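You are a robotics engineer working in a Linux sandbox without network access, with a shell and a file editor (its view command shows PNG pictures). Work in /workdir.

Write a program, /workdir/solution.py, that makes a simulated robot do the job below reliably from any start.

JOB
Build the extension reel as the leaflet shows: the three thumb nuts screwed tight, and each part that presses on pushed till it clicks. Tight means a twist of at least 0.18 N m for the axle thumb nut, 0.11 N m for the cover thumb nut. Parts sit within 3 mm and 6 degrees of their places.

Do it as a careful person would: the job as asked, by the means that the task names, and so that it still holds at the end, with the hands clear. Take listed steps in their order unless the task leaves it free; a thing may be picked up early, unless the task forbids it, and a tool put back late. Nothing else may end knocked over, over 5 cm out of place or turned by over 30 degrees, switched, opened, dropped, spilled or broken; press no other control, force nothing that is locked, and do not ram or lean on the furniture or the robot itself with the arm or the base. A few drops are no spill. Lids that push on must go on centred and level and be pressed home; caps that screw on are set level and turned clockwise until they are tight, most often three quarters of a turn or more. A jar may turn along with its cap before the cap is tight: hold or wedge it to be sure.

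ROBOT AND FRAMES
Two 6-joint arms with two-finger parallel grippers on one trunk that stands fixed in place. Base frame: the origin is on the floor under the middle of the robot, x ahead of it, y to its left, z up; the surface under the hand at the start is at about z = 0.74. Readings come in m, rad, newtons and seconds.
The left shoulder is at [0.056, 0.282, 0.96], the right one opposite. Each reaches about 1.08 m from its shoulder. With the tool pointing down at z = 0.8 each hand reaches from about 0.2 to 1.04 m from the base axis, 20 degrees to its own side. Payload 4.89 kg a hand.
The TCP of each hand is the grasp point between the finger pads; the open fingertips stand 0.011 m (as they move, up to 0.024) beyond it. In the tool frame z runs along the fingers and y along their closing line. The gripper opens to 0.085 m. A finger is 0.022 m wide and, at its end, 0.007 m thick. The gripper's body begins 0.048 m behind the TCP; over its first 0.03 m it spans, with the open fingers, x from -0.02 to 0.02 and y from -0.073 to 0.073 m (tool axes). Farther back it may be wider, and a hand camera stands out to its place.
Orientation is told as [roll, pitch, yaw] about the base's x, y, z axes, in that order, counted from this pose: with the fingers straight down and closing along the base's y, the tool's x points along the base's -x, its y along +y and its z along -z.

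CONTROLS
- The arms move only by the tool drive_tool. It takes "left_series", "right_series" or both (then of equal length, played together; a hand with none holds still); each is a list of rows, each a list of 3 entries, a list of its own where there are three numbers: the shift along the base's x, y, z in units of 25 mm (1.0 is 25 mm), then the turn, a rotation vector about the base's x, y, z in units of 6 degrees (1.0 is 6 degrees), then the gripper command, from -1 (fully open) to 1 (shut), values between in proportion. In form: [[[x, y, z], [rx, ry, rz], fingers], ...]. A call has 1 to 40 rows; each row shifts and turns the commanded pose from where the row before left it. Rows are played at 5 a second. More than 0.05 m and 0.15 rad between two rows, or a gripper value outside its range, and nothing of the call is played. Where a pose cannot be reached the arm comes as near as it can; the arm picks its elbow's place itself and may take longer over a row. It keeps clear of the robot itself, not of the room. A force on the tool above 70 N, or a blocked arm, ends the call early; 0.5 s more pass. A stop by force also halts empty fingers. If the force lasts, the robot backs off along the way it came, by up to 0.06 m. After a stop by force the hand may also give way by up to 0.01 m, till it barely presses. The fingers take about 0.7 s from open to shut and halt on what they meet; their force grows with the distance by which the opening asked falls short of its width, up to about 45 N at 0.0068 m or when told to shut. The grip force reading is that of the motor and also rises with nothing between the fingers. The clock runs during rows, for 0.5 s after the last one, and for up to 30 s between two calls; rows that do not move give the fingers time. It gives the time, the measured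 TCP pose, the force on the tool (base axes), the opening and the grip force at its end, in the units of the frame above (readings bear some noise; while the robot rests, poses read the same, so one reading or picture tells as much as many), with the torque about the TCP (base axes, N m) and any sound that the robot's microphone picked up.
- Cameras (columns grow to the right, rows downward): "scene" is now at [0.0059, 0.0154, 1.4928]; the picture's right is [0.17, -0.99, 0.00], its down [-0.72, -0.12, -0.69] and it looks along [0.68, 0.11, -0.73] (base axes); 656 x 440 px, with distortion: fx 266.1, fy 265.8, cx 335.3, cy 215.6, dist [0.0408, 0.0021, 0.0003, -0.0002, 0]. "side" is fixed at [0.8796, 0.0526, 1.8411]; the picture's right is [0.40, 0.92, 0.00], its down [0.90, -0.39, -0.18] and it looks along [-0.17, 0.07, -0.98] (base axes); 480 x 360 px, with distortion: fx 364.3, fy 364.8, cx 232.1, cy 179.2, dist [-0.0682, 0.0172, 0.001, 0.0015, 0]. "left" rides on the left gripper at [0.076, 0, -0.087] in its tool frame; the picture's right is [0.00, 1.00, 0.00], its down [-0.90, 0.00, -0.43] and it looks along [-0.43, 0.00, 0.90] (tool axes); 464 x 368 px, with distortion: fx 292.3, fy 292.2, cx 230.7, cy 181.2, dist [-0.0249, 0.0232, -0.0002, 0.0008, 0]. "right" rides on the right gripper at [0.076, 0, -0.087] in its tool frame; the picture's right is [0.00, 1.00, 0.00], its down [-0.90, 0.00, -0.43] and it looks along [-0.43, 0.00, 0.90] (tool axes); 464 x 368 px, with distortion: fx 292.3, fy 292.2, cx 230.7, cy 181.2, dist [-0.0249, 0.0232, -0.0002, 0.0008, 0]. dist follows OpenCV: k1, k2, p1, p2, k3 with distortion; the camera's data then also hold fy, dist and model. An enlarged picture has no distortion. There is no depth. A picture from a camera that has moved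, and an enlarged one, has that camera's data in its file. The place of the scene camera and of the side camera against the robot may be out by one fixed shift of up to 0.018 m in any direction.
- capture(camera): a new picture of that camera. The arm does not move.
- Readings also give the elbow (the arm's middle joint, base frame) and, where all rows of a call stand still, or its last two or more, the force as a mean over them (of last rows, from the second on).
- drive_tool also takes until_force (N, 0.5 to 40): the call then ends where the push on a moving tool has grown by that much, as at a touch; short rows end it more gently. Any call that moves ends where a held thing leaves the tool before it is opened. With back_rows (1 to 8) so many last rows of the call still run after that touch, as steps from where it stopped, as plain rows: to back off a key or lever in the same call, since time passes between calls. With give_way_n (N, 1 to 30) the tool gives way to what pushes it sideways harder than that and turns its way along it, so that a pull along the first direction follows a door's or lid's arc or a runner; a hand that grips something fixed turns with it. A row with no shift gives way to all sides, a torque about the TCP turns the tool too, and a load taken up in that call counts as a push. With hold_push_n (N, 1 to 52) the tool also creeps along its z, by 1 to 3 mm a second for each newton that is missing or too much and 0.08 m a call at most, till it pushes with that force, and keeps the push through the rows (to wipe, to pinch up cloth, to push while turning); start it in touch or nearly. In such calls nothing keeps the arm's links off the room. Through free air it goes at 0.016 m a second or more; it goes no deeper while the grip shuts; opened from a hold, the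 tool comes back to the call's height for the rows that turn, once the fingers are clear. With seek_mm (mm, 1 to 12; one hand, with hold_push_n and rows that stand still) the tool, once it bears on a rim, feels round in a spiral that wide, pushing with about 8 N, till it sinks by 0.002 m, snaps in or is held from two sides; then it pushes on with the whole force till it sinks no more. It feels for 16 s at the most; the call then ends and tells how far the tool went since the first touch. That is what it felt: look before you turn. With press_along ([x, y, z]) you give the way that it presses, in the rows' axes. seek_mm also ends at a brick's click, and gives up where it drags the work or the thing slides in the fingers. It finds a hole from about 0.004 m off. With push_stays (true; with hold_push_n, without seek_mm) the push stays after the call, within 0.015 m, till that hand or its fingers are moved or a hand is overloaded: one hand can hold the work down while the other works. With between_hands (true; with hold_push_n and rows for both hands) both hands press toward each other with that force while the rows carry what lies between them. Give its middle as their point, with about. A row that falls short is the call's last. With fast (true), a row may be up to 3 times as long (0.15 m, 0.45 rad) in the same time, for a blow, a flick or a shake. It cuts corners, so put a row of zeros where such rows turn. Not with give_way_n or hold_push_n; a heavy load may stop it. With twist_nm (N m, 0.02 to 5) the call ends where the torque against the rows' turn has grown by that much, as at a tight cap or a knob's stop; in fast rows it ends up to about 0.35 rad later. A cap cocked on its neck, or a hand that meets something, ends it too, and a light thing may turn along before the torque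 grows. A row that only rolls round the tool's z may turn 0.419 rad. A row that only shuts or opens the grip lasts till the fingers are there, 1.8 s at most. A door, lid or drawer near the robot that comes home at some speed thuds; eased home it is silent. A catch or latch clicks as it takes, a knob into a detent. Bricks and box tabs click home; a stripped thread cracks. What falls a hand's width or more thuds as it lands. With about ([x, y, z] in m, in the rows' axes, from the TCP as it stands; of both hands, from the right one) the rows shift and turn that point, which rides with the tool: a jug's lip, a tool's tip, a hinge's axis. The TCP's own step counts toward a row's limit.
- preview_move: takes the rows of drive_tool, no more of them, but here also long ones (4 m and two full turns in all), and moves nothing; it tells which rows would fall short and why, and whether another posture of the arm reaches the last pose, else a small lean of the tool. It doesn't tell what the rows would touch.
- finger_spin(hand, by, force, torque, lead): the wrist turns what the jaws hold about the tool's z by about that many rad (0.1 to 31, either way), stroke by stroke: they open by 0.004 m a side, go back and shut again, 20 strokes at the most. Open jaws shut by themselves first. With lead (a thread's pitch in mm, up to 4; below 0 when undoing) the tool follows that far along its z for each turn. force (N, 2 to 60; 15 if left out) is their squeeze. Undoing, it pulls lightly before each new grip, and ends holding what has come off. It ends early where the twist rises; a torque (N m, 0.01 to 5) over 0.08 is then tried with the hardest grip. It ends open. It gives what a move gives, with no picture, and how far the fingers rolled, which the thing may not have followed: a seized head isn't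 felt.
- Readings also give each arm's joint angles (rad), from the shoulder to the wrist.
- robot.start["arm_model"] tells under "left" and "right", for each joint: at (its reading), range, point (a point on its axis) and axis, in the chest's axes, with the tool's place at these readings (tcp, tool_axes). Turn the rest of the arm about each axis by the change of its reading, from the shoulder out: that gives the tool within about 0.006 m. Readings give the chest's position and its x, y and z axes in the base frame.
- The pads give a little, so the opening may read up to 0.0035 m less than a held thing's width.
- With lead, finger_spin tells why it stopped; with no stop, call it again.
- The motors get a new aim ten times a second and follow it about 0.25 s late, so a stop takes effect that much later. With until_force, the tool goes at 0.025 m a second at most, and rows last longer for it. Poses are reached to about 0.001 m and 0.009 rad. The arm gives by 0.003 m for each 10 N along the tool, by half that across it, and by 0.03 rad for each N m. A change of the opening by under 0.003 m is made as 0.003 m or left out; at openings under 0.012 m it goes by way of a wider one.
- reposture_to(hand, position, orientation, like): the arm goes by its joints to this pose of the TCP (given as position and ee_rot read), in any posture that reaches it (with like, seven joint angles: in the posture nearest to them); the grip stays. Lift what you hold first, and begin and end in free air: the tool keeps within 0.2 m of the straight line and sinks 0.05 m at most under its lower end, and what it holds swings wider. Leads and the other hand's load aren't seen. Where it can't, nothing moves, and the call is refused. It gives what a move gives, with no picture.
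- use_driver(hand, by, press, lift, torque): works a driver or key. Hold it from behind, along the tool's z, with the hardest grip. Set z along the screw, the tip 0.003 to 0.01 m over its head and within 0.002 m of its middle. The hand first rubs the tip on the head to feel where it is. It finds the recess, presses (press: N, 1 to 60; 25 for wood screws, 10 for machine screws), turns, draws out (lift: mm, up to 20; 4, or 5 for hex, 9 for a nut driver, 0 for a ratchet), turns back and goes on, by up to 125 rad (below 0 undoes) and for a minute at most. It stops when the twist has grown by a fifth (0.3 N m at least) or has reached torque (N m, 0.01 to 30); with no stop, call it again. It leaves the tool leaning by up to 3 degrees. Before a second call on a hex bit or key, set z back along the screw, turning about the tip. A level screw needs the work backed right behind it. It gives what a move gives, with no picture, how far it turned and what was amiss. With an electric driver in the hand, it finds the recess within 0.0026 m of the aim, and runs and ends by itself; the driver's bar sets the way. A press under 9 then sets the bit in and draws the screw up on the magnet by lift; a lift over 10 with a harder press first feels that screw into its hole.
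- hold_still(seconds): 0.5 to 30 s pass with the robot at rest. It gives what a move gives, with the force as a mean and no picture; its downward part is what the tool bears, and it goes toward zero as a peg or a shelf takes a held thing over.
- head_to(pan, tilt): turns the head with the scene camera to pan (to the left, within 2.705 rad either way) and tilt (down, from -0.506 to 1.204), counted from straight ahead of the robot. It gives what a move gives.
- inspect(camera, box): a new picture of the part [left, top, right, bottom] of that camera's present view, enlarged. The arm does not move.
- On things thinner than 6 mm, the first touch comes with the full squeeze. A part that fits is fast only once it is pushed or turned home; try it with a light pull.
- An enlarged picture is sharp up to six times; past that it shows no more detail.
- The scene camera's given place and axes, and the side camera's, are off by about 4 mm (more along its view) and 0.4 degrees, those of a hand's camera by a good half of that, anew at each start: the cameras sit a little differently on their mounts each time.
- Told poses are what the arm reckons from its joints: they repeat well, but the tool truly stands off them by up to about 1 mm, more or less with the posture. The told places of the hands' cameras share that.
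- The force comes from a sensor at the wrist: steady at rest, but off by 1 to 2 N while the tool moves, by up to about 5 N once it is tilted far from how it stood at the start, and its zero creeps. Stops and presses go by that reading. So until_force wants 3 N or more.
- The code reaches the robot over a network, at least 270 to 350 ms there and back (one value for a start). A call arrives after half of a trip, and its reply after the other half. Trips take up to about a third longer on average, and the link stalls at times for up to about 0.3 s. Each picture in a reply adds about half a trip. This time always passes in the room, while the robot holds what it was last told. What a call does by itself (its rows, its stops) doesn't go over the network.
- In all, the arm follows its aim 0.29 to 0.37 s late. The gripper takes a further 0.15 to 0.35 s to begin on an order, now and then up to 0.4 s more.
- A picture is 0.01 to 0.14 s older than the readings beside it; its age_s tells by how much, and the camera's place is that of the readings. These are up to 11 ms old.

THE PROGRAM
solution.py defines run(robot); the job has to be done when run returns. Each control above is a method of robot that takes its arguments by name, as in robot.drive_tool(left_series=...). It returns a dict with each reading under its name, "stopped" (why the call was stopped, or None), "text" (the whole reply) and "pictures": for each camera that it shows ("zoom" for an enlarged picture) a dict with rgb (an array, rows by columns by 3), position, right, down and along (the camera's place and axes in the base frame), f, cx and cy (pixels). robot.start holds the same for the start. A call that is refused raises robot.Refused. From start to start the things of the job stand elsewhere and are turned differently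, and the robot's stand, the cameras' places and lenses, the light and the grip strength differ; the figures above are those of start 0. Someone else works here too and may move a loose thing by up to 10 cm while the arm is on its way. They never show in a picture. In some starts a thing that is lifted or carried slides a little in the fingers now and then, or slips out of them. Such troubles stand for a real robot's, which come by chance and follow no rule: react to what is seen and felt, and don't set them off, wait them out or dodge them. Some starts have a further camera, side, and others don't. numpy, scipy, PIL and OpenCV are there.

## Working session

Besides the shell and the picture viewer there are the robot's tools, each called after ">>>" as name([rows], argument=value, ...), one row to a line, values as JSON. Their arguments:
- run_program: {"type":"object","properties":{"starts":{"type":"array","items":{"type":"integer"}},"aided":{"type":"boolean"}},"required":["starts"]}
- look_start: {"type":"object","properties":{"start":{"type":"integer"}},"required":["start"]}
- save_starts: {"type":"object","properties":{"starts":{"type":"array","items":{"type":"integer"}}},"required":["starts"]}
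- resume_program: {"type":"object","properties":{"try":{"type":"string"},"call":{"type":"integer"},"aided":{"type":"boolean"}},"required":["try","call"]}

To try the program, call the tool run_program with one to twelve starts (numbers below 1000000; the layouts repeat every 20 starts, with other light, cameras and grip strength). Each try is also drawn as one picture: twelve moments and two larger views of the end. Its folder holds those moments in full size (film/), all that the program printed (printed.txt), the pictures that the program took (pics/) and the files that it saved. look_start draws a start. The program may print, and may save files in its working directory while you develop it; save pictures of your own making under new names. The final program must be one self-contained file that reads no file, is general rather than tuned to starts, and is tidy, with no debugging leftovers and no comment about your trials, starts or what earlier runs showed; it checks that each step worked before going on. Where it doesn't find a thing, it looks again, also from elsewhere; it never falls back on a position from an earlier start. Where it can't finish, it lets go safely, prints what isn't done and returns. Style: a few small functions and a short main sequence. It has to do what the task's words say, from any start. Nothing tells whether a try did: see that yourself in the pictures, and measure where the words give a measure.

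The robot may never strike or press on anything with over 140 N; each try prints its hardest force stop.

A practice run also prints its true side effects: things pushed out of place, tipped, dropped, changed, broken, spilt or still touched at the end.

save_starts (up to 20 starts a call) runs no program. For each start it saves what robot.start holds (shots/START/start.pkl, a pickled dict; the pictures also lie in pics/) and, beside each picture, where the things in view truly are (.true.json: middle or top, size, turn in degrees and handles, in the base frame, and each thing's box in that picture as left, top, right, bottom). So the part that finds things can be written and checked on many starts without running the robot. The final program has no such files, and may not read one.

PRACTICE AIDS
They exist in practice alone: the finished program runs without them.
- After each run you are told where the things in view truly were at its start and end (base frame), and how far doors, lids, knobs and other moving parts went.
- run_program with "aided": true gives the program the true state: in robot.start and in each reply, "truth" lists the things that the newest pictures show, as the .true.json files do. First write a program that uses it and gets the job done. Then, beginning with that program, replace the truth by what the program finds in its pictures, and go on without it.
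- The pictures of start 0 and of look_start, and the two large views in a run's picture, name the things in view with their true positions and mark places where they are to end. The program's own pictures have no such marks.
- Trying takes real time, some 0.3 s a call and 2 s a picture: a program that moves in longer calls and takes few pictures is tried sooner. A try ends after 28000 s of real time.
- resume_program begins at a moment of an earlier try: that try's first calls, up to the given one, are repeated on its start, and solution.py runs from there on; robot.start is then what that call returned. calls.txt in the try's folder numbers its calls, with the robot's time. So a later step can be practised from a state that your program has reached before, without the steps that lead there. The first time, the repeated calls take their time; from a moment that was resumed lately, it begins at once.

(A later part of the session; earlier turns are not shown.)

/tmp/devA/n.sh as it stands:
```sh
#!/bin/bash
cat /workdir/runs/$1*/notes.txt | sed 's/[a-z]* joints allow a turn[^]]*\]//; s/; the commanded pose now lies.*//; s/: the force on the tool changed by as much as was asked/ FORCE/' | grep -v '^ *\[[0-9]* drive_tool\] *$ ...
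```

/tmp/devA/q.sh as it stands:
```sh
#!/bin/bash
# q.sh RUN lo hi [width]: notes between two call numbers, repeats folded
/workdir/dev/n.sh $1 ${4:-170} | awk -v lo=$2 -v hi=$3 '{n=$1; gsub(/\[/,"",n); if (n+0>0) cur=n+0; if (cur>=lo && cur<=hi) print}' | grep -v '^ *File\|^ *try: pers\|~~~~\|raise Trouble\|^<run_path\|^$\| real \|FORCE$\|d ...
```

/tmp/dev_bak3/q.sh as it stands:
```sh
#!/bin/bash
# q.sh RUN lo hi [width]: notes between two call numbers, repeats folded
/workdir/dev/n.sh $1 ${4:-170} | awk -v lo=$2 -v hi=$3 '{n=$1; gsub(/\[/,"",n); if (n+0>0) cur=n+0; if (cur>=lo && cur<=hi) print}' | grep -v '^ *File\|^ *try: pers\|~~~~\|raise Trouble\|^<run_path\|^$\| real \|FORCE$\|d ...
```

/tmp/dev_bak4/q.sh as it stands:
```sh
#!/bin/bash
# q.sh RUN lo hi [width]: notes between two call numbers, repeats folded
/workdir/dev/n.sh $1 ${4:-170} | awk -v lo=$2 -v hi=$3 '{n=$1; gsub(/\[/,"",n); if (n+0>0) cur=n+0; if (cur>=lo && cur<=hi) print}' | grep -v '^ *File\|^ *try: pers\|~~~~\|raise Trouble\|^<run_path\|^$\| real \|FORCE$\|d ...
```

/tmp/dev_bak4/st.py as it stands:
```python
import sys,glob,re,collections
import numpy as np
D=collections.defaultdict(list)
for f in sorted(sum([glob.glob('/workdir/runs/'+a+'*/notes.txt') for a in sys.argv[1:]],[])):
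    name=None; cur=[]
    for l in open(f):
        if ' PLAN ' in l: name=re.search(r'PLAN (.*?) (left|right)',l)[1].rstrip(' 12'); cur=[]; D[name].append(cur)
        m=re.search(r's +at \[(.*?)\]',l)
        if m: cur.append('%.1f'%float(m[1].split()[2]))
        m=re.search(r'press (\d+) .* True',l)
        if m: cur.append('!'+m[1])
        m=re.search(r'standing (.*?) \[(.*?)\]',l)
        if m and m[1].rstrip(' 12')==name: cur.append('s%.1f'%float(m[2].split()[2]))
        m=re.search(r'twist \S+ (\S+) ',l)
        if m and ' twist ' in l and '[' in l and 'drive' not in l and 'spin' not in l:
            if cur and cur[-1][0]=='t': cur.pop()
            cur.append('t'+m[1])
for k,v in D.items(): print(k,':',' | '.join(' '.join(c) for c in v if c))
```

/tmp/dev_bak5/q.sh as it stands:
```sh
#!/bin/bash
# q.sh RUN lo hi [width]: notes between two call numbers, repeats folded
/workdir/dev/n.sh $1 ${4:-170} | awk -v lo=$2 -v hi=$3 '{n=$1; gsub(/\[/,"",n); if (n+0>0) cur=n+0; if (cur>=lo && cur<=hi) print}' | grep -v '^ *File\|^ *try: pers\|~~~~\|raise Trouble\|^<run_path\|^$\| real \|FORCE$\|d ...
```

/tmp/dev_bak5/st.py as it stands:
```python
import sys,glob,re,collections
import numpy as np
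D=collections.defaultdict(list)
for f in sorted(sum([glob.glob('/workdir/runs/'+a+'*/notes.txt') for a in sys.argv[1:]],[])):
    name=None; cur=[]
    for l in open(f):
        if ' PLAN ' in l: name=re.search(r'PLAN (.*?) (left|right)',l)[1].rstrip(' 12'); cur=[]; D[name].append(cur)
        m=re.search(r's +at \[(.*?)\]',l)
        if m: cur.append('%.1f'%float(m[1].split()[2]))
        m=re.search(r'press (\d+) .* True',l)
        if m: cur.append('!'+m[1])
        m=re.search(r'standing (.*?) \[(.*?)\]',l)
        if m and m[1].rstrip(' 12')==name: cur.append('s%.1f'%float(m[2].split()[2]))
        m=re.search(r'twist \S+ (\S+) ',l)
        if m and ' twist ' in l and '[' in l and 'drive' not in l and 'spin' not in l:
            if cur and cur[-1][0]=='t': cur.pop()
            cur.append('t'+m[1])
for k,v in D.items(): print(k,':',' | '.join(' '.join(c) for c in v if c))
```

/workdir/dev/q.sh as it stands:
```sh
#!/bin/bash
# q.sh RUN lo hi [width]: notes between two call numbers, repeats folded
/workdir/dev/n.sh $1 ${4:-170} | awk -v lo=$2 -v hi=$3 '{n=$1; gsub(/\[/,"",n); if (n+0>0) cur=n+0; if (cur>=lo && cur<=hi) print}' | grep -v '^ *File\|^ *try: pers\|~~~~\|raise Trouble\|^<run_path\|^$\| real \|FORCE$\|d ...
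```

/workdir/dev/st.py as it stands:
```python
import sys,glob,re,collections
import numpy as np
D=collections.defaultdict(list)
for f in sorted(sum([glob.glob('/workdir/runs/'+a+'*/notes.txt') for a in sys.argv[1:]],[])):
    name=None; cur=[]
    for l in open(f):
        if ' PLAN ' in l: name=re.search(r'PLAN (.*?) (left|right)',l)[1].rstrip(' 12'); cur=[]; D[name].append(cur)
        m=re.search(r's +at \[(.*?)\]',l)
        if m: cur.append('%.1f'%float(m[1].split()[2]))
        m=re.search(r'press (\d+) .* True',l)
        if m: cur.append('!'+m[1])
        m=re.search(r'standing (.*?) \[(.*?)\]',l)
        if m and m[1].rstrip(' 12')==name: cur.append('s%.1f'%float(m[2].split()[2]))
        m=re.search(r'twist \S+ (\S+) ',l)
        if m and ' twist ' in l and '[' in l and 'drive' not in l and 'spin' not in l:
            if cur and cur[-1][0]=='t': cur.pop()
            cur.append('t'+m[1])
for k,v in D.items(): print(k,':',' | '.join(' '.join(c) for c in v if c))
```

>>> run_program(starts=[80,81,83,84,90,92,93,94,96,97,98,99])

```text
start 80: the program ran to its end; ended at 2296 s after 759 calls; force stops 0; side effects: none; picture: runs/027_start80/film.png
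truly, at the start (base frame, m): bearing bush middle [0.818, 0.508, 0.753], turned -143.0 degrees; reel drum middle [0.689, 0.299, 0.781], turned 162.0 degrees; axle washer middle [0.733, 0.437, 0.761], turned -90.0 degrees; drum cover middle [0.738, -0.145, 0.763], turned -90.0 degrees; axle thumb nut middle [0.539, 0.185, 0.753], turned -112.0 degrees; lead guide middle [0.671, 0.491, 0.754], turned -147.0 degrees; cover thumb nut middle [0.549, -0.011, 0.764], turned 142.0 degrees; cover thumb nut middle [0.813, -0.335, 0.752], turned 70.0 degrees; thermal cutout middle [0.882, -0.27, 0.748], turned 113.0 degrees; reset button middle [0.577, -0.136, 0.758], turned -145.0 degrees; socket module middle [0.569, 0.517, 0.754], turned -29.0 degrees; crank grip middle [0.726, -0.344, 0.75], turned -36.0 degrees; carrying handle middle [0.614, -0.256, 0.762], turned 76.0 degrees; reel shell middle [0.703, 0.08, 0.778], turned -90.0 degrees; reel parts board middle [0.698, 0.08, 0.755], turned -90.0 degrees
truly, at the end (base frame, m): bearing bush middle [0.695, 0.084, 0.774], turned 139.0 degrees; reel drum middle [0.695, 0.084, 0.793], turned 94.0 degrees; axle washer middle [0.695, 0.085, 0.789], turned -120.0 degrees; drum cover middle [0.695, 0.085, 0.817], turned -86.0 degrees; axle thumb nut middle [0.695, 0.084, 0.797], turned -131.0 degrees; lead guide middle [0.59, 0.078, 0.779], turned -86.0 degrees; cover thumb nut middle [0.639, 0.081, 0.823], turned 168.0 degrees; cover thumb nut middle [0.751, 0.088, 0.823], turned -162.0 degrees; thermal cutout middle [0.691, 0.15, 0.826], turned -87.0 degrees; reset button middle [0.691, 0.15, 0.84], turned -114.0 degrees; socket module middle [0.695, 0.085, 0.825], turned -86.0 degrees; crank grip middle [0.7, 0.015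, 0.827], turned -93.0 degrees; carrying handle middle [0.819, 0.091, 0.779], turned 94.0 degrees

start 81: the program ran to its end; ended at 2176 s after 767 calls; force stops 0; side effects: none; picture: runs/027_start81/film.png
truly, at the start (base frame, m): bearing bush middle [0.91, 0.325, 0.761], turned 79.0 degrees; reel drum middle [0.793, 0.2, 0.781], turned -90.0 degrees; axle washer middle [0.783, 0.337, 0.761], turned -90.0 degrees; drum cover middle [0.788, -0.245, 0.763], turned -90.0 degrees; axle thumb nut middle [0.644, 0.143, 0.759], turned -34.0 degrees; lead guide middle [0.62, 0.419, 0.746], turned -163.0 degrees; cover thumb nut middle [0.656, -0.182, 0.764], turned -70.0 degrees; cover thumb nut middle [0.722, -0.433, 0.752], turned -28.0 degrees; thermal cutout middle [0.664, -0.445, 0.748], turned -109.0 degrees; reset button middle [0.685, -0.379, 0.758], turned -61.0 degrees; socket module middle [0.616, 0.332, 0.766], turned 50.0 degrees; crank grip middle [0.576, -0.431, 0.75], turned -129.0 degrees; carrying handle middle [0.862, -0.475, 0.756], turned -89.0 degrees; reel shell middle [0.753, -0.02, 0.778], turned -90.0 degrees; reel parts board middle [0.748, -0.02, 0.755], turned -90.0 degrees
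truly, at the end (base frame, m): bearing bush middle [0.745, -0.025, 0.774], turned 45.0 degrees; reel drum middle [0.745, -0.026, 0.793], turned -91.0 degrees; axle washer middle [0.745, -0.025, 0.789], turned -118.0 degrees; drum cover middle [0.745, -0.026, 0.817], turned -91.0 degrees; axle thumb nut middle [0.744, -0.025, 0.797], turned -54.0 degrees; lead guide middle [0.64, -0.023, 0.779], turned -92.0 degrees; cover thumb nut middle [0.689, -0.025, 0.823], turned -46.0 degrees; cover thumb nut middle [0.801, -0.026, 0.823], turned 6.0 degrees; thermal cutout middle [0.745, 0.04, 0.826], turned -91.0 degrees; reset button middle [0.745, 0.04, 0.84], turned -30.0 degrees; socket module middle [0.745, -0.026, 0.825], turned -91.0 degrees; crank grip middle [0.744, -0.096, 0.827], turned 175.0 degrees; carrying handle middle [0.868, -0.027, 0.779], turned -91.0 degrees

start 83: the program ran to its end; ended at 2164 s after 708 calls; force stops 0; side effects: none; picture: runs/027_start83/film.png
truly, at the start (base frame, m): bearing bush middle [0.518, 0.18, 0.765], turned -30.0 degrees; reel drum middle [0.693, 0.1, 0.781], turned -90.0 degrees; axle washer middle [0.683, 0.237, 0.761], turned -90.0 degrees; drum cover middle [0.688, -0.345, 0.763], turned -90.0 degrees; axle thumb nut middle [0.543, 0.305, 0.747], turned 53.0 degrees; lead guide middle [0.508, 0.259, 0.758], turned -109.0 degrees; cover thumb nut middle [0.5, -0.473, 0.764], turned -11.0 degrees; cover thumb nut middle [0.528, -0.265, 0.764], turned -100.0 degrees; thermal cutout middle [0.61, -0.499, 0.76], turned -128.0 degrees; reset button middle [0.856, -0.53, 0.746], turned -128.0 degrees; socket module middle [0.542, 0.073, 0.766], turned -71.0 degrees; crank grip middle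 [0.695, -0.468, 0.763], turned 24.0 degrees; carrying handle middle [0.52, -0.532, 0.753], turned -5.0 degrees; reel shell middle [0.653, -0.12, 0.778], turned -90.0 degrees; reel parts board middle [0.648, -0.12, 0.755], turned -90.0 degrees; reel leaflet middle [0.926, -0.108, 0.873], turned -90.0 degrees
truly, at the end (base frame, m): bearing bush middle [0.639, -0.123, 0.774], turned -59.0 degrees; reel drum middle [0.64, -0.123, 0.793], turned -93.0 degrees; axle washer middle [0.639, -0.123, 0.789], turned -122.0 degrees; drum cover middle [0.64, -0.123, 0.817], turned -92.0 degrees; axle thumb nut middle [0.639, -0.122, 0.797], turned 2.0 degrees; lead guide middle [0.534, -0.117, 0.779], turned -93.0 degrees; cover thumb nut middle [0.696, -0.126, 0.823], turned 29.0 degrees; cover thumb nut middle [0.584, -0.12, 0.823], turned -76.0 degrees; thermal cutout middle [0.642, -0.057, 0.826], turned -93.0 degrees; reset button middle [0.642, -0.057, 0.84], turned -87.0 degrees; socket module middle [0.64, -0.123, 0.825], turned -92.0 degrees; crank grip middle [0.636, -0.193, 0.827], turned -36.0 degrees; carrying handle middle [0.762, -0.129, 0.779], turned 87.0 degrees; reel shell middle [0.649, -0.123, 0.778], turned -93.0 degrees; reel parts board middle [0.648, -0.12, 0.755], turned -90.0 degrees

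start 84: the program ran to its end; ended at 1101 s after 403 calls; force stops 0; side effects: none; picture: runs/027_start84/film.png
truly, at the start (base frame, m): bearing bush middle [0.889, 0.462, 0.753], turned 82.0 degrees; reel drum middle [0.639, 0.27, 0.781], turned 160.0 degrees; axle washer middle [0.783, 0.387, 0.761], turned -90.0 degrees; drum cover middle [0.802, -0.176, 0.763], turned 94.0 degrees; axle thumb nut middle [0.697, 0.446, 0.747], turned -125.0 degrees; lead guide middle [0.916, 0.281, 0.746], turned -14.0 degrees; cover thumb nut middle [0.754, -0.421, 0.752], turned -63.0 degrees; cover thumb nut middle [0.943, -0.25, 0.752], turned 94.0 degrees; thermal cutout middle [0.947, -0.317, 0.748], turned 42.0 degrees; reset button middle [0.627, -0.087, 0.758], turned -46.0 degrees; socket module middle [0.624, 0.428, 0.766], turned -7.0 degrees; crank grip middle [0.677, -0.343, 0.763], turned 25.0 degrees; carrying handle middle [0.623, -0.187, 0.762], turned -177.0 degrees; reel shell middle [0.753, 0.03, 0.778], turned -90.0 degrees; reel parts board middle [0.748, 0.03, 0.755], turned -90.0 degrees
truly, at the end (base frame, m): bearing bush middle [0.744, 0.031, 0.774], turned 44.0 degrees; reel drum middle [0.745, 0.03, 0.793], turned 80.0 degrees; axle washer middle [0.745, 0.03, 0.789], turned -130.0 degrees; drum cover middle [0.802, -0.176, 0.763], turned 94.0 degrees; axle thumb nut middle [0.744, 0.031, 0.797], turned 124.0 degrees; lead guide middle [0.916, 0.281, 0.746], turned -14.0 degrees; cover thumb nut middle [0.823, -0.407, 0.752], turned -60.0 degrees; cover thumb nut middle [0.943, -0.25, 0.752], turned 94.0 degrees; thermal cutout middle [0.947, -0.317, 0.748], turned 42.0 degrees; reset button middle [0.627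, -0.087, 0.758], turned -46.0 degrees; socket module middle [0.624, 0.428, 0.766], turned -7.0 degrees; crank grip middle [0.676, -0.342, 0.762], turned 91.0 degrees; carrying handle middle [0.868, 0.019, 0.779], turned -96.0 degrees; reel shell middle [0.754, 0.03, 0.778], turned -96.0 degrees; reel leaflet middle [1.023, 0.03, 0.873], turned -90.0 degrees; reel parts board middle [0.748, 0.03, 0.755], turned -90.0 degrees
Stopped, as all attempts at this step came to nothing. Not done: fitting the carrying handle, fitting the lead guide, tu

start 90: the program ran to its end; ended at 2459 s after 881 calls; force stops 0; side effects: none; picture: runs/027_start90/film.png
truly, at the start (base frame, m): bearing bush middle [0.663, 0.462, 0.753], turned 157.0 degrees; reel drum middle [0.843, 0.25, 0.781], turned -90.0 degrees; axle washer middle [0.833, 0.387, 0.761], turned -90.0 degrees; drum cover middle [0.838, -0.195, 0.763], turned -90.0 degrees; axle thumb nut middle [0.959, 0.429, 0.753], turned 92.0 degrees; lead guide middle [0.883, 0.423, 0.758], turned 72.0 degrees; cover thumb nut middle [0.662, -0.107, 0.764], turned -18.0 degrees; cover thumb nut middle [0.863, -0.413, 0.75], turned -12.0 degrees; thermal cutout middle [0.993, -0.261, 0.748], turned 80.0 degrees; reset button middle [0.667, -0.182, 0.758], turned 170.0 degrees; socket module middle [0.671, 0.319, 0.766], turned -15.0 degrees; crank grip middle [0.946, -0.401, 0.75], turned -124.0 degrees; carrying handle middle [0.684, -0.382, 0.76], turned 125.0 degrees
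truly, at the end (base frame, m): bearing bush middle [0.793, 0.029, 0.774], turned 71.0 degrees; reel drum middle [0.793, 0.029, 0.793], turned -94.0 degrees; axle washer middle [0.792, 0.028, 0.789], turned -128.0 degrees; drum cover middle [0.793, 0.03, 0.817], turned -94.0 degrees; axle thumb nut middle [0.792, 0.029, 0.797], turned 78.0 degrees; lead guide middle [0.688, 0.038, 0.779], turned -95.0 degrees; cover thumb nut middle [0.737, 0.033, 0.823], turned -8.0 degrees; cover thumb nut middle [0.849, 0.025, 0.823], turned -57.0 degrees; thermal cutout middle [0.798, 0.096, 0.826], turned -95.0 degrees; reset button middle [0.798, 0.096, 0.84], turned -152.0 degrees; socket module middle [0.793, 0.03, 0.825], turned -94.0 degrees; crank grip middle [0.788, -0.04, 0.827], turned -55.0 degrees; carrying handle middle [0.916, 0.018, 0.779], turned 85.0 degrees

start 92: the program ran to its end; ended at 2109 s after 714 calls; force stops 0; side effects: none; picture: runs/027_start92/film.png
truly, at the start (base frame, m): bearing bush middle [0.922, 0.317, 0.753], turned -42.0 degrees; reel drum middle [0.793, 0.2, 0.781], turned -90.0 degrees; axle washer middle [0.783, 0.337, 0.761], turned -90.0 degrees; drum cover middle [0.788, -0.245, 0.763], turned -90.0 degrees; axle thumb nut middle [0.641, 0.338, 0.759], turned 89.0 degrees; lead guide middle [0.634, 0.272, 0.758], turned -166.0 degrees; cover thumb nut middle [0.663, -0.188, 0.764], turned -73.0 degrees; cover thumb nut middle [0.684, -0.412, 0.764], turned -55.0 degrees; thermal cutout middle [0.66, -0.459, 0.748], turned 167.0 degrees; reset button middle [0.853, -0.379, 0.758], turned 28.0 degrees; socket module middle [0.687, 0.416, 0.754], turned 52.0 degrees; crank grip middle [0.935,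 -0.357, 0.75], turned 43.0 degrees; carrying handle middle [0.85, -0.454, 0.75], turned -168.0 degrees; reel shell middle [0.753, -0.02, 0.778], turned -90.0 degrees; reel parts board middle [0.748, -0.02, 0.755], turned -90.0 degrees
truly, at the end (base frame, m): bearing bush middle [0.743, -0.021, 0.774], turned -67.0 degrees; reel drum middle [0.744, -0.021, 0.793], turned -95.0 degrees; axle washer middle [0.743, -0.02, 0.789], turned -114.0 degrees; drum cover middle [0.745, -0.021, 0.817], turned -95.0 degrees; axle thumb nut middle [0.743, -0.02, 0.797], turned 51.0 degrees; lead guide middle [0.639, -0.007, 0.779], turned -97.0 degrees; cover thumb nut middle [0.688, -0.016, 0.823], turned -41.0 degrees; cover thumb nut middle [0.8, -0.025, 0.823], turned -20.0 degrees; thermal cutout middle [0.751, 0.045, 0.826], turned -95.0 degrees; reset button middle [0.751, 0.045, 0.84], turned 70.0 degrees; socket module middle [0.745, -0.021, 0.825], turned -95.0 degrees; crank grip middle [0.738, -0.09, 0.827], turned 74.0 degrees; carrying handle middle [0.866, -0.036, 0.779], turned -97.0 degrees

start 93: the program ran to its end; ended at 2490 s after 850 calls; force stops 0; side effects: none; picture: runs/027_start93/film.png
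truly, at the start (base frame, m): bearing bush middle [0.924, 0.361, 0.753], turned -167.0 degrees; reel drum middle [0.793, 0.2, 0.781], turned -90.0 degrees; axle washer middle [0.783, 0.337, 0.761], turned -90.0 degrees; drum cover middle [0.788, -0.245, 0.763], turned -90.0 degrees; axle thumb nut middle [0.814, 0.4, 0.747], turned 11.0 degrees; lead guide middle [0.599, 0.249, 0.758], turned -170.0 degrees; cover thumb nut middle [0.92, -0.319, 0.752], turned -119.0 degrees; cover thumb nut middle [0.6, -0.237, 0.764], turned -76.0 degrees; thermal cutout middle [0.601, -0.381, 0.76], turned -143.0 degrees; reset button middle [0.712, -0.498, 0.746], turned 140.0 degrees; socket module middle [0.619, 0.175, 0.766], turned -113.0 degrees; crank grip middle [0.657, -0.171, 0.763], turned 121.0 degrees; carrying handle middle [0.774, -0.374, 0.762], turned -172.0 degrees; reel shell middle [0.753, -0.02, 0.778], turned -90.0 degrees; reel parts board middle [0.748, -0.02, 0.755], turned -90.0 degrees
truly, at the end (base frame, m): bearing bush middle [0.745, -0.019, 0.774], turned 162.0 degrees; reel drum middle [0.746, -0.02, 0.793], turned -100.0 degrees; axle washer middle [0.745, -0.019, 0.789], turned -129.0 degrees; drum cover middle [0.745, -0.019, 0.817], turned -99.0 degrees; axle thumb nut middle [0.745, -0.019, 0.797], turned -120.0 degrees; lead guide middle [0.642, -0.002, 0.779], turned -99.0 degrees; cover thumb nut middle [0.801, -0.03, 0.823], turned -86.0 degrees; cover thumb nut middle [0.691, -0.01, 0.823], turned -43.0 degrees; thermal cutout middle [0.756, 0.046, 0.826], turned 81.0 degrees; reset button middle [0.756, 0.046, 0.84], turned -159.0 degrees; socket module middle [0.745, -0.019, 0.825], turned -99.0 degrees; crank grip middle [0.733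, -0.088, 0.827], turned -169.0 degrees; carrying handle middle [0.867, -0.04, 0.779], turned 80.0 degrees

start 94: the program ran to its end; ended at 2182 s after 750 calls; force stops 0; side effects: none; picture: runs/027_start94/film.png
truly, at the start (base frame, m): bearing bush middle [0.606, 0.171, 0.765], turned -157.0 degrees; reel drum middle [0.743, 0.25, 0.781], turned -90.0 degrees; axle washer middle [0.733, 0.387, 0.761], turned -90.0 degrees; drum cover middle [0.738, -0.195, 0.763], turned -90.0 degrees; axle thumb nut middle [0.65, 0.413, 0.759], turned -100.0 degrees; lead guide middle [0.86, 0.314, 0.753], turned -141.0 degrees; cover thumb nut middle [0.555, -0.124, 0.764], turned 57.0 degrees; cover thumb nut middle [0.705, -0.392, 0.752], turned -21.0 degrees; thermal cutout middle [0.658, -0.403, 0.748], turned 116.0 degrees; reset button middle [0.669, -0.449, 0.746], turned 124.0 degrees; socket module middle [0.563, 0.439, 0.764], turned -15.0 degrees; crank grip middle [0.81, -0.424, 0.75], turned -95.0 degrees; carrying handle middle [0.572, -0.345, 0.762], turned -12.0 degrees; reel shell middle [0.703, 0.03, 0.778], turned -90.0 degrees; reel parts board middle [0.698, 0.03, 0.755], turned -90.0 degrees
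truly, at the end (base frame, m): bearing bush middle [0.691, 0.029, 0.774], turned -167.0 degrees; reel drum middle [0.691, 0.029, 0.793], turned -92.0 degrees; axle washer middle [0.691, 0.03, 0.789], turned -89.0 degrees; drum cover middle [0.692, 0.03, 0.817], turned -92.0 degrees; axle thumb nut middle [0.69, 0.03, 0.797], turned -135.0 degrees; lead guide middle [0.586, 0.035, 0.779], turned -93.0 degrees; cover thumb nut middle [0.635, 0.031, 0.823], turned 75.0 degrees; cover thumb nut middle [0.747, 0.028, 0.823], turned 75.0 degrees; thermal cutout middle [0.694, 0.096, 0.826], turned -92.0 degrees; reset button middle [0.694, 0.096, 0.84], turned -175.0 degrees; socket module middle [0.692, 0.03, 0.825], turned -92.0 degrees; crank grip middle [0.69, -0.04, 0.827], turned 5.0 degrees; carrying handle middle [0.814, 0.024, 0.779], turned 88.0 degrees

start 96: the program ran to its end; ended at 2588 s after 892 calls; force stops 0; side effects: none; picture: runs/027_start96/film.png
truly, at the start (base frame, m): bearing bush middle [0.77, 0.442, 0.761], turned -157.0 degrees; reel drum middle [0.693, 0.25, 0.781], turned -90.0 degrees; axle washer middle [0.683, 0.387, 0.761], turned -90.0 degrees; drum cover middle [0.688, -0.195, 0.763], turned -90.0 degrees; axle thumb nut middle [0.491, 0.338, 0.755], turned -119.0 degrees; lead guide middle [0.614, 0.41, 0.758], turned 39.0 degrees; cover thumb nut middle [0.538, -0.12, 0.764], turned -90.0 degrees; cover thumb nut middle [0.555, -0.204, 0.764], turned -103.0 degrees; thermal cutout middle [0.506, -0.135, 0.76], turned -97.0 degrees; reset button middle [0.853, -0.248, 0.746], turned -29.0 degrees; socket module middle [0.536, 0.172, 0.766], turned 79.0 degrees; crank grip middle [0.797, -0.411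, 0.75], turned -32.0 degrees; carrying handle middle [0.503, -0.28, 0.762], turned 95.0 degrees; reel shell middle [0.653, 0.03, 0.778], turned -90.0 degrees; reel leaflet middle [0.928, 0.105, 0.873], turned -86.0 degrees; reel parts board middle [0.648, 0.03, 0.755], turned -90.0 degrees
truly, at the end (base frame, m): bearing bush middle [0.644, 0.023, 0.774], turned 106.0 degrees; reel drum middle [0.645, 0.022, 0.793], turned -84.0 degrees; axle washer middle [0.644, 0.023, 0.789], turned -119.0 degrees; drum cover middle [0.644, 0.023, 0.817], turned -84.0 degrees; axle thumb nut middle [0.643, 0.023, 0.797], turned -162.0 degrees; lead guide middle [0.54, 0.012, 0.779], turned -84.0 degrees; cover thumb nut middle [0.7, 0.028, 0.823], turned -84.0 degrees; cover thumb nut middle [0.589, 0.017, 0.823], turned -86.0 degrees; thermal cutout middle [0.638, 0.089, 0.826], turned -84.0 degrees; reset button middle [0.638, 0.089, 0.84], turned 6.0 degrees; socket module middle [0.644, 0.023, 0.825], turned -84.0 degrees; crank grip middle [0.651, -0.046, 0.827], turned -149.0 degrees; carrying handle middle [0.767, 0.036, 0.779], turned 96.0 degrees

start 97: the program ran to its end; ended at 2355 s after 803 calls; force stops 0; side effects: none; picture: runs/027_start97/film.png
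truly, at the start (base frame, m): bearing bush middle [0.915, 0.439, 0.753], turned -52.0 degrees; reel drum middle [0.644, 0.246, 0.781], turned 5.0 degrees; axle washer middle [0.783, 0.387, 0.761], turned -90.0 degrees; drum cover middle [0.788, -0.195, 0.763], turned -90.0 degrees; axle thumb nut middle [0.842, 0.191, 0.759], turned -33.0 degrees; lead guide middle [0.879, 0.369, 0.758], turned 103.0 degrees; cover thumb nut middle [0.913, -0.215, 0.752], turned 19.0 degrees; cover thumb nut middle [0.936, -0.286, 0.75], turned -79.0 degrees; thermal cutout middle [0.771, -0.427, 0.748], turned 106.0 degrees; reset button middle [0.948, -0.311, 0.746], turned 63.0 degrees; socket module middle [0.629, 0.452, 0.761], turned -132.0 degrees; crank grip middle [0.716, -0.352, 0.762], turned 156.0 degrees; carrying handle middle [0.84, -0.425, 0.756], turned -118.0 degrees; reel shell middle [0.753, 0.03, 0.778], turned -90.0 degrees; reel parts board middle [0.748, 0.03, 0.755], turned -90.0 degrees
truly, at the end (base frame, m): bearing bush middle [0.741, 0.029, 0.774], turned -27.0 degrees; reel drum middle [0.741, 0.029, 0.793], turned 103.0 degrees; axle washer middle [0.74, 0.03, 0.789], turned -111.0 degrees; drum cover middle [0.741, 0.029, 0.817], turned -78.0 degrees; axle thumb nut middle [0.74, 0.03, 0.797], turned -71.0 degrees; lead guide middle [0.638, 0.01, 0.779], turned -79.0 degrees; cover thumb nut middle [0.687, 0.016, 0.823], turned 47.0 degrees; cover thumb nut middle [0.796, 0.042, 0.823], turned -121.0 degrees; thermal cutout middle [0.727, 0.094, 0.826], turned -78.0 degrees; reset button middle [0.727, 0.094, 0.84], turned 95.0 degrees; socket module middle [0.741, 0.029, 0.825], turned -78.0 degrees; crank grip middle [0.756, -0.039, 0.827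], turned -178.0 degrees; carrying handle middle [0.862, 0.053, 0.779], turned 101.0 degrees

start 98: the program ran to its end; ended at 2517 s after 847 calls; force stops 0; side effects: none; picture: runs/027_start98/film.png
truly, at the start (base frame, m): bearing bush middle [0.796, 0.253, 0.765], turned 31.0 degrees; reel drum middle [0.693, 0.1, 0.781], turned -90.0 degrees; axle washer middle [0.683, 0.237, 0.761], turned -90.0 degrees; drum cover middle [0.688, -0.345, 0.763], turned -90.0 degrees; axle thumb nut middle [0.513, 0.084, 0.759], turned 76.0 degrees; lead guide middle [0.486, -0.031, 0.754], turned -88.0 degrees; cover thumb nut middle [0.502, -0.264, 0.764], turned -180.0 degrees; cover thumb nut middle [0.564, -0.353, 0.764], turned 65.0 degrees; thermal cutout middle [0.777, -0.493, 0.76], turned -45.0 degrees; reset button middle [0.855, -0.531, 0.746], turned 100.0 degrees; socket module middle [0.583, 0.309, 0.76], turned 112.0 degrees; crank grip middle [0.558, -0.559, 0.75], turned -85.0 degrees; carrying handle middle [0.754, -0.56, 0.75], turned 162.0 degrees; reel shell middle [0.653, -0.12, 0.778], turned -90.0 degrees; reel parts board middle [0.648, -0.12, 0.755], turned -90.0 degrees
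truly, at the end (base frame, m): bearing bush middle [0.642, -0.125, 0.774], turned 13.0 degrees; reel drum middle [0.642, -0.125, 0.793], turned -91.0 degrees; axle washer middle [0.641, -0.126, 0.789], turned -119.0 degrees; drum cover middle [0.642, -0.125, 0.817], turned -91.0 degrees; axle thumb nut middle [0.642, -0.126, 0.797], turned 73.0 degrees; lead guide middle [0.537, -0.125, 0.779], turned -90.0 degrees; cover thumb nut middle [0.698, -0.126, 0.823], turned -162.0 degrees; cover thumb nut middle [0.586, -0.125, 0.823], turned 93.0 degrees; thermal cutout middle [0.643, -0.059, 0.826], turned -91.0 degrees; reset button middle [0.643, -0.059, 0.84], turned 133.0 degrees; socket module middle [0.642, -0.125, 0.825], turned -91.0 degrees; crank grip middle [0.641, -0.195, 0.827], turned -13.0 degrees; carrying handle middle [0.766, -0.126, 0.779], turned 90.0 degrees; reel shell middle [0.652, -0.126, 0.778], turned -90.0 degrees; reel parts board middle [0.648, -0.12, 0.755], turned -90.0 degrees

start 99: the program ran to its end; ended at 2344 s after 775 calls; force stops 0; side effects: none; picture: runs/027_start99/film.png
truly, at the start (base frame, m): bearing bush middle [0.63, 0.411, 0.753], turned -83.0 degrees; reel drum middle [0.743, 0.2, 0.781], turned -90.0 degrees; axle washer middle [0.733, 0.337, 0.761], turned -90.0 degrees; drum cover middle [0.71, -0.248, 0.763], turned 180.0 degrees; axle thumb nut middle [0.57, 0.329, 0.759], turned 88.0 degrees; lead guide middle [0.875, 0.418, 0.746], turned 145.0 degrees; cover thumb nut middle [0.872, -0.343, 0.752], turned -16.0 degrees; cover thumb nut middle [0.583, -0.178, 0.764], turned 95.0 degrees; thermal cutout middle [0.851, -0.447, 0.748], turned 114.0 degrees; reset button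 middle [0.7, -0.461, 0.746], turned -179.0 degrees; socket module middle [0.603, 0.161, 0.766], turned -59.0 degrees; crank grip middle [0.527, -0.323, 0.75], turned -171.0 degrees; carrying handle middle [0.586, -0.392, 0.762], turned -3.0 degrees; reel shell middle [0.703, -0.02, 0.778], turned -90.0 degrees; reel parts board middle [0.698, -0.02, 0.755], turned -90.0 degrees
truly, at the end (base frame, m): bearing bush middle [0.691, -0.026, 0.774], turned -165.0 degrees; reel drum middle [0.692, -0.026, 0.793], turned -94.0 degrees; axle washer middle [0.692, -0.026, 0.789], turned -122.0 degrees; drum cover middle [0.692, -0.025, 0.817], turned -93.0 degrees; axle thumb nut middle [0.692, -0.025, 0.797], turned 42.0 degrees; lead guide middle [0.587, -0.023, 0.779], turned -91.0 degrees; cover thumb nut middle [0.748, -0.029, 0.823], turned 1.0 degrees; cover thumb nut middle [0.636, -0.022, 0.823], turned 110.0 degrees; thermal cutout middle [0.696, 0.04, 0.826], turned -94.0 degrees; reset button middle [0.696, 0.04, 0.84], turned -117.0 degrees; socket module middle [0.692, -0.025, 0.825], turned -93.0 degrees; crank grip middle [0.688, -0.095, 0.827], turned -142.0 degrees; carrying handle middle [0.816, -0.028, 0.779], turned 89.0 degrees
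```

```bash
cd /workdir/dev; for r in ../runs/027_*; do echo "== $r"; grep -a "TROUBLE\|FAILED\|DETOUR\|PUSH\|crack\|thud" $r/notes.txt | cut -c1-190 | head -14; done; python3 st.py 027
```

```text
== ../runs/027_start80
470 1447s TROUBLE the cover thumb nut 2 is not where it was
== ../runs/027_start81
== ../runs/027_start83
== ../runs/027_start84
   [151 drive_tool] left joints allow a turn about the tool's z of: [3.316, -2.793] | heard: thud | stopped in row 13 (left hand): the held thing left the tool; the commanded pose is now the
151 377s TROUBLE the left arm was stopped in row 13 (left hand): the held thing left the tool; the commanded pose is now the measured one
403 1101s TROUBLE the left arm found no free way
403 1101s TROUBLE the left arm found no free way
403 1101s TROUBLE the left arm found no free way
403 1101s TROUBLE the left arm found no free way
403 1101s TROUBLE the left arm found no free way
403 1101s TROUBLE the left arm found no free way
403 1101s TROUBLE the left arm found no free way
403 1101s TROUBLE the left arm found no free way
403 1101s TROUBLE the left arm found no free way
403 1101s FAILED all attempts at this step came to nothing
== ../runs/027_start90
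356 988s TROUBLE the left arm was stopped in row 5 (left hand): the held thing left the tool; the commanded pose is now the measured one
780 2225s TROUBLE the right arm was stopped in row 20 (right hand): the held thing left the tool; the commanded pose is now the measured one
== ../runs/027_start92
== ../runs/027_start93
315 914s TROUBLE the carrying handle is not where it was
325 933s TROUBLE the carrying handle is not where it was
== ../runs/027_start94
195 474s TROUBLE the fingers missed the axle washer
211 513s TROUBLE the fingers missed the axle washer
== ../runs/027_start96
287 850s TROUBLE the fingers met something on their way to the carrying handle
298 878s TROUBLE the fingers met something on their way to the carrying handle
310 903s TROUBLE the fingers missed the carrying handle
408 1165s TROUBLE the fingers missed the carrying handle
422 1198s TROUBLE the carrying handle is not where it was
== ../runs/027_start97
455 1226s TROUBLE the cover thumb nut 1 did not come up with the hand
== ../runs/027_start98
297 891s TROUBLE the fingers met something on their way to the carrying handle
311 925s TROUBLE the carrying handle is not where it was
   [721 drive_tool] left joints allow a turn about the tool's z of: [4.014, -1.92] | heard: thud | stopped in row 12 (left hand): the held thing left the tool; the commanded pose is now the 
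721 2210s TROUBLE the left arm was stopped in row 12 (left hand): the held thing left the tool; the commanded pose is now the measured one
   [781 drive_tool] right joints allow a turn about the tool's z of: [2.967, -2.967] | heard: thud | stopped in row 6 (right hand): the held thing left the tool; the commanded pose is now th
781 2357s TROUBLE the right arm was stopped in row 6 (right hand): the held thing left the tool; the commanded pose is now the measured one
== ../runs/027_start99
167 427s TROUBLE the reel drum did not come up with the hand
bearing bush : 0.9 s0.2 | 0.4 s0.1 | -0.1 s0.2 | -0.1 s-0.1 | 0.2 s0.1 | 1.4 s0.2 | 26.4 -0.6 s-0.0 | 0.9 s1.1 | 1.0 s0.1 | 0.4 s0.1 | 1.0 s0.2 | 0.0 s0.0
reel drum : -0.1 s0.1 | 0.6 s0.1 | 0.3 s0.1 | 0.8 s0.1 | 0.0 s0.2 | 0.1 s0.1 | 22.4 0.3 s0.2 | 21.1 -1.0 s0.3 | -0.3 s0.2 | 0.7 s-0.0 | 26.1 3.9 3.9 s-0.1 | 0.6 s0.1
axle washer : 0.9 s-0.0 | 0.2 s0.0 | 1.1 s0.4 | 0.2 s0.1 | 3.3 2.9 s0.3 | 0.5 s0.3 | 0.3 s0.0 | -0.8 s0.4 | -0.1 s0.2 | -0.3 s0.2 | -0.6 s0.2 | 0.2 s0.1
axle thumb nut : 7.5 s7.6 t0.32 s-0.1 | 7.9 s7.6 t0.35 s0.2 | 7.7 s7.6 t0.32 s0.1 | 7.2 s7.4 t0.22 s0.3 t0.35 s-0.0 | 6.8 s7.7 t0.31 s0.0 | 7.7 s7.5 t0.33 s0.2 | 7.9 s7.4 t0.33 s-0.2 | 11.5 5.0 s8.1 t0.33 s0.2 | 7.3 s7.8 t0.34 s0.2 | 8.2 s7.6 t0.41 s0.0 | 7.7 s7.6 t0.31 s0.2 | 7.7 s7.5 t0.33 s0.2
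carrying handle : 12.8 0.3 !22 -1.1 s0.0 s0.0 | 1.3 !16 0.4 s-0.2 s-0.2 | 0.6 !28 -0.9 s0.2 s0.2 | 1.4 !28 -0.4 | 0.8 !16 -0.2 s0.1 s0.1 | 0.6 !22 -0.9 s0.1 s0.1 | 0.9 !16 -0.3 s-0.3 s-0.3 | 13.6 -2.0 s-0.5 s-0.5 | 12.3 !16 -1.3 s0.0 s0.0 | 1.4 !22 -0.2 s-0.4 s-0.4 | 0.7 !28 -0.8 s0.2 s0.2 | 19.3 3.3 !28 1.8 s0.0 s0.0
lead guide : 1.1 !28 -0.3 s-0.1 s-0.1 | 1.4 !28 0.3 s0.0 s0.0 | 1.0 !34 -0.2 s-0.1 s-0.1 | 1.9 !28 0.7 s-0.1 s-0.1 | 0.6 !28 -0.8 s-0.1 s-0.1 | 0.9 !22 -0.3 s-0.1 s-0.1 | 1.4 !22 0.3 s0.3 s0.3 | 1.3 !22 -0.1 s-0.0 s-0.0 | 1.2 !28 -0.3 s0.3 s0.3 | 0.9 !10 -0.4 s-0.2 s-0.2 | 1.1 !34 -0.2 s-0.2 s-0.2
drum cover : -0.3 s-0.1 | -0.4 s0.0 | -0.4 s-0.1 | -0.5 s0.1 | -0.2 s-0.0 | -0.6 s0.0 | -0.1 s-0.0 | -0.2 s-0.0 | -0.1 s-0.0 | -0.7 s-0.0 | -0.2 s0.0
cover thumb nut : 4.9 s4.7 t0.19 s0.4 | 4.6 s4.9 t0.19 s0.1 | 5.5 s4.9 t0.24 s0.3 | 4.8 s5.4 t0.19 s0.7 | 4.3 s4.8 t0.19 s0.1 | 10.1 4.2 s4.9 t0.22 s0.3 | 4.5 s5.3 t0.22 s0.3 | 5.3 s5.1 t0.20 s0.5 | 4.8 s4.9 t0.22 s0.3 | 4.3 s5.2 t0.21 s0.5 | 4.9 s4.8 t0.19 s0.2 | 4.8 s4.9 t0.20 s0.1 | 5.0 s5.1 t0.22 s0.4 | 4.8 s4.7 t0.19 s0.0 | 5.3 s5.4 t0.21 s0.6 | 4.6 s5.2 t0.20 s0.7 | 4.6 s5.0 t0.20 s0.3 | 12.5 6.5 s5.2 t0.27 s0.5 | 4.6 s5.0 t0.19 s0.1 | 4.9 s4.7 t0.24 s0.1 | 4.6 s5.1 t0.21 s0.5 | 4.4 s4.9 t0.19 s0.1
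thermal cutout : 1.2 !16 -0.6 s0.0 s0.0 | 0.5 !16 -1.0 s0.2 s0.2 | 0.6 !28 -1.0 s0.1 s0.1 | 1.5 !16 -0.1 s0.2 s0.2 | 0.6 !22 -0.9 s0.0 s0.0 | 1.1 !22 -0.3 s0.2 s0.2 | 0.3 !16 -1.2 s0.1 s0.1 | 1.1 !28 -0.5 s0.4 s0.4 | 0.7 !16 -0.6 s0.3 s0.3 | 1.0 !28 -0.5 s0.1 s0.1 | 0.6 !16 -0.9 s0.2 s0.2
reset button : 5.5 1.2 !16 0.2 s0.1 s0.1 | 1.0 !16 -1.0 s0.5 s0.5 | 1.0 !10 -0.2 s0.2 s0.2 | 5.3 0.5 !10 -0.6 s0.2 s0.2 | 0.9 !10 -0.5 s0.5 s0.5 | 1.3 !10 0.0 s0.2 s0.2 | 0.9 !10 -0.6 s0.2 s0.2 | 1.3 !10 -0.0 s0.1 s0.1 | 1.8 !10 0.5 s0.2 s0.2 | 5.1 -0.2 !16 -1.4 s0.1 s0.1 | 5.3 0.5 !16 -0.6 s0.2 s0.2
crank grip : 1.5 !22 -0.1 s0.5 s0.5 | 2.2 !28 0.6 s0.9 s0.9 | 1.5 !22 -0.2 s0.3 s0.3 | 1.8 !16 -0.1 s0.5 s0.5 | 0.6 !16 -0.9 s0.5 s0.5 | 1.6 !22 -0.2 s0.3 s0.3 | 1.1 !16 -0.4 s0.4 s0.4 | 1.1 !28 -0.5 s0.3 s0.3 | 1.6 !22 -0.1 s0.3 s0.3 | 0.8 !16 -1.0 s0.3 s0.3 | 14.3 0.5 !28 -0.7 s0.5 s0.5
socket module : 10.2 !22 0.1 s0.1 s0.1 | 11.3 !34 -0.4 s-0.1 s-0.1 | 10.0 !22 0.7 s0.0 s0.0 | 10.6 !28 -0.0 s0.2 s0.2 | 10.6 !22 -0.0 s0.4 s0.4 | 10.8 !34 -0.5 s0.1 s0.1 | 10.1 !28 -0.7 s0.6 s0.6 | 10.4 !28 -1.0 s0.0 s0.0 | 10.4 !22 0.5 s0.0 s0.0 | 11.3 !28 0.7 s0.2 s0.2 | 11.1 !28 0.6 s0.1 s0.1
```

```bash
cd /workdir/dev; ./q.sh 027_start84 255 410 200 | tail -60; ls ../runs/027_start84/state*; tail -12 ../runs/027_start84/calls.txt | cut -c1-250
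```

```text
301 848s twist 18.06 0.24 817.42 [-1.8 1.2 10.1]
302 849s twist 15.99 0.22 817.32 [-2.1 1.8 10.5]
308 861s find_again shell [ 0.57 0.03 -0.41] -5.51 (0.61 376.73)
312 871s find_again reel drum [0.2 0.27 0.7 ] -9.62 (0.79 1166.31)
312 871s KEPT axle thumb nut in
318 885s follow shell [-0.21 -0.15 0.21] 0.04 (0.76 268.26)
318 885s fitted axle thumb nut [0.01 0.01 0.3 ] tilt 0.02 (0.77 494.52) True
318 885s standing axle thumb nut [0.01 0.01 0.3 ] [ 0. -0.01 -0.38]
 [322 finger_spin] fingers rolled: 0.0 | strokes: 2 | stopped: the twist at the wrist rose to the torque asked for
322 911s spun [-0.21 -0.09 29.15] 45.60
324 914s shut 30.80 [ 0.1 0.4 -0.3] [-0.09 0.01 -0.01] 0.00
326 917s twist 97.38 0.35 818.45 [-4. 2.3 10.9]
332 928s find_again shell [ 0.01 0.06 -0.94] 0.09 (0.59 359.19)
336 938s find_again reel drum [ 0.15 -0.02 0.36] 0.21 (0.80 1227.20)
342 953s follow shell [-0.33 -0.1 0.09] 0.08 (0.76 276.68)
342 953s fitted axle thumb nut [-0.02 0.08 -0.03] tilt 0.38 (0.77 502.09) True
342 953s standing axle thumb nut [-0.02 0.08 -0.03] [ 0.15 0.37 -0.44]
342 953s KEPT fitting the axle thumb nut
349 969s follow shell [-1.31 1.46 1.31] 0.05 (0.84 1187.62)
354 987s measure carrying handle left [ 1.35 -0.77 -0.84] tilt 89.38 (0.73 512.66)
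354 987s PLAN carrying handle left hand over hand over 1.32 lean 90.00 pick 11.31 tips [ 4.5 22. 25. ]
356 991s pregrasp [ 0.08 0.34 -0. ] (0.70 237.87)
359 998s grip carrying handle 20.00 20.00 48.9 [ 0.7 0.4 -0.7]
362 1004s hold [ 0. -0.33 0.01] [0.53 0.44 0.33] (0.64 169.89) 20.00
362 1004s handover 1.28 [[ 0. 0.71 -0.71]
 [-0. -0.01 0.04]] [[ 0.98 -0.21 0.01]
 [-0.02 0.03 0.02]]
365 1010s taker sees [-2.19 -1.01 -0.54] [-0.34 -0.39 0.24] (0.37 53.38)
367 1017s grip carrying handle 20.00 20.00 48.7 [-1.4 -6.4 -0.8]
372 1029s SLID [(np.float64(0.39994563612827033), np.float64(96.08276672363282)), (np.float64(0.15411436932641756), np.float64(9.270768737792977))]
372 1029s hold [-1.08 0.05 -0.28] [0.24 0.26 0.11] (0.40 96.08) 20.00
374 1034s set down [ 0.12 -0.14 -1.39]
383 1053s follow shell [ 1.37 -0.72 -0.81] -0.11 (0.77 1132.38)
387 1063s measure carrying handle left [ 1.96 -0.21 0.77] tilt 0.00 (0.81 511.71)
387 1063s PLAN carrying handle left seat seat 0.95 lean 0.00 pick 0.00 tips [ 0. 0. 18.]
389 1067s pregrasp [-0.09 0.07 -0. ] (0.87 271.79)
392 1074s grip carrying handle 20.00 20.00 49.4 [ 0.2 0.7 -0.7]
395 1082s hold [ 0.29 -0.58 0.22] [-0.28 0.44 0.28] (0.60 107.43) 20.00
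397 1087s at [-0.28 0.19 1.36] [-0.2 0.1 1. ]
398 1090s press 10 -0.30 [-0.2 0. 9.5] False
399 1092s press 16 -0.60 [-2. 1.1 14.8] False
400 1094s press 22 -0.70 [-3.9 2. 21.5] False
 [401 drive_tool] | heard: snap
401 1096s press 28 -1.80 [-6.6 3.3 26.8] True
401 1096s at [ 0.28 -0.01 -0.44] [-6.6 3.3 26.8]
403 1101s KEPT carrying handle in
403 1101s TROUBLE the left arm found no free way
403 1101s KEPT carrying handle in
403 1101s TROUBLE the left arm found no free way
403 1101s KEPT carrying handle in
403 1101s TROUBLE the left arm found no free way
403 1101s KEPT carrying handle in
403 1101s TROUBLE the left arm found no free way
403 1101s KEPT carrying handle in
403 1101s TROUBLE the left arm found no free way
403 1101s KEPT carrying handle in
403 1101s TROUBLE the left arm found no free way
403 1101s KEPT carrying handle in
403 1101s TROUBLE the left arm found no free way
403 1101s FAILED all attempts at this step came to nothing
../runs/027_start84/state_136.pkl
../runs/027_start84/state_183.pkl
../runs/027_start84/state_189.pkl
../runs/027_start84/state_214.pkl
../runs/027_start84/state_220.pkl
../runs/027_start84/state_240.pkl
../runs/027_start84/state_246.pkl
../runs/027_start84/state_268.pkl
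../runs/027_start84/state_312.pkl
../runs/027_start84/state_342.pkl
../runs/027_start84/state_403.pkl
392 1074.2 s drive_tool
393 1075.9 s drive_tool
394 1082.2 s drive_tool
395 1082.4 s inspect
396 1084.0 s drive_tool
397 1087.4 s drive_tool
398 1089.6 s drive_tool
399 1091.8 s drive_tool
400 1094.0 s drive_tool
401 1096.2 s drive_tool
402 1098.6 s drive_tool
403 1100.6 s drive_tool
```

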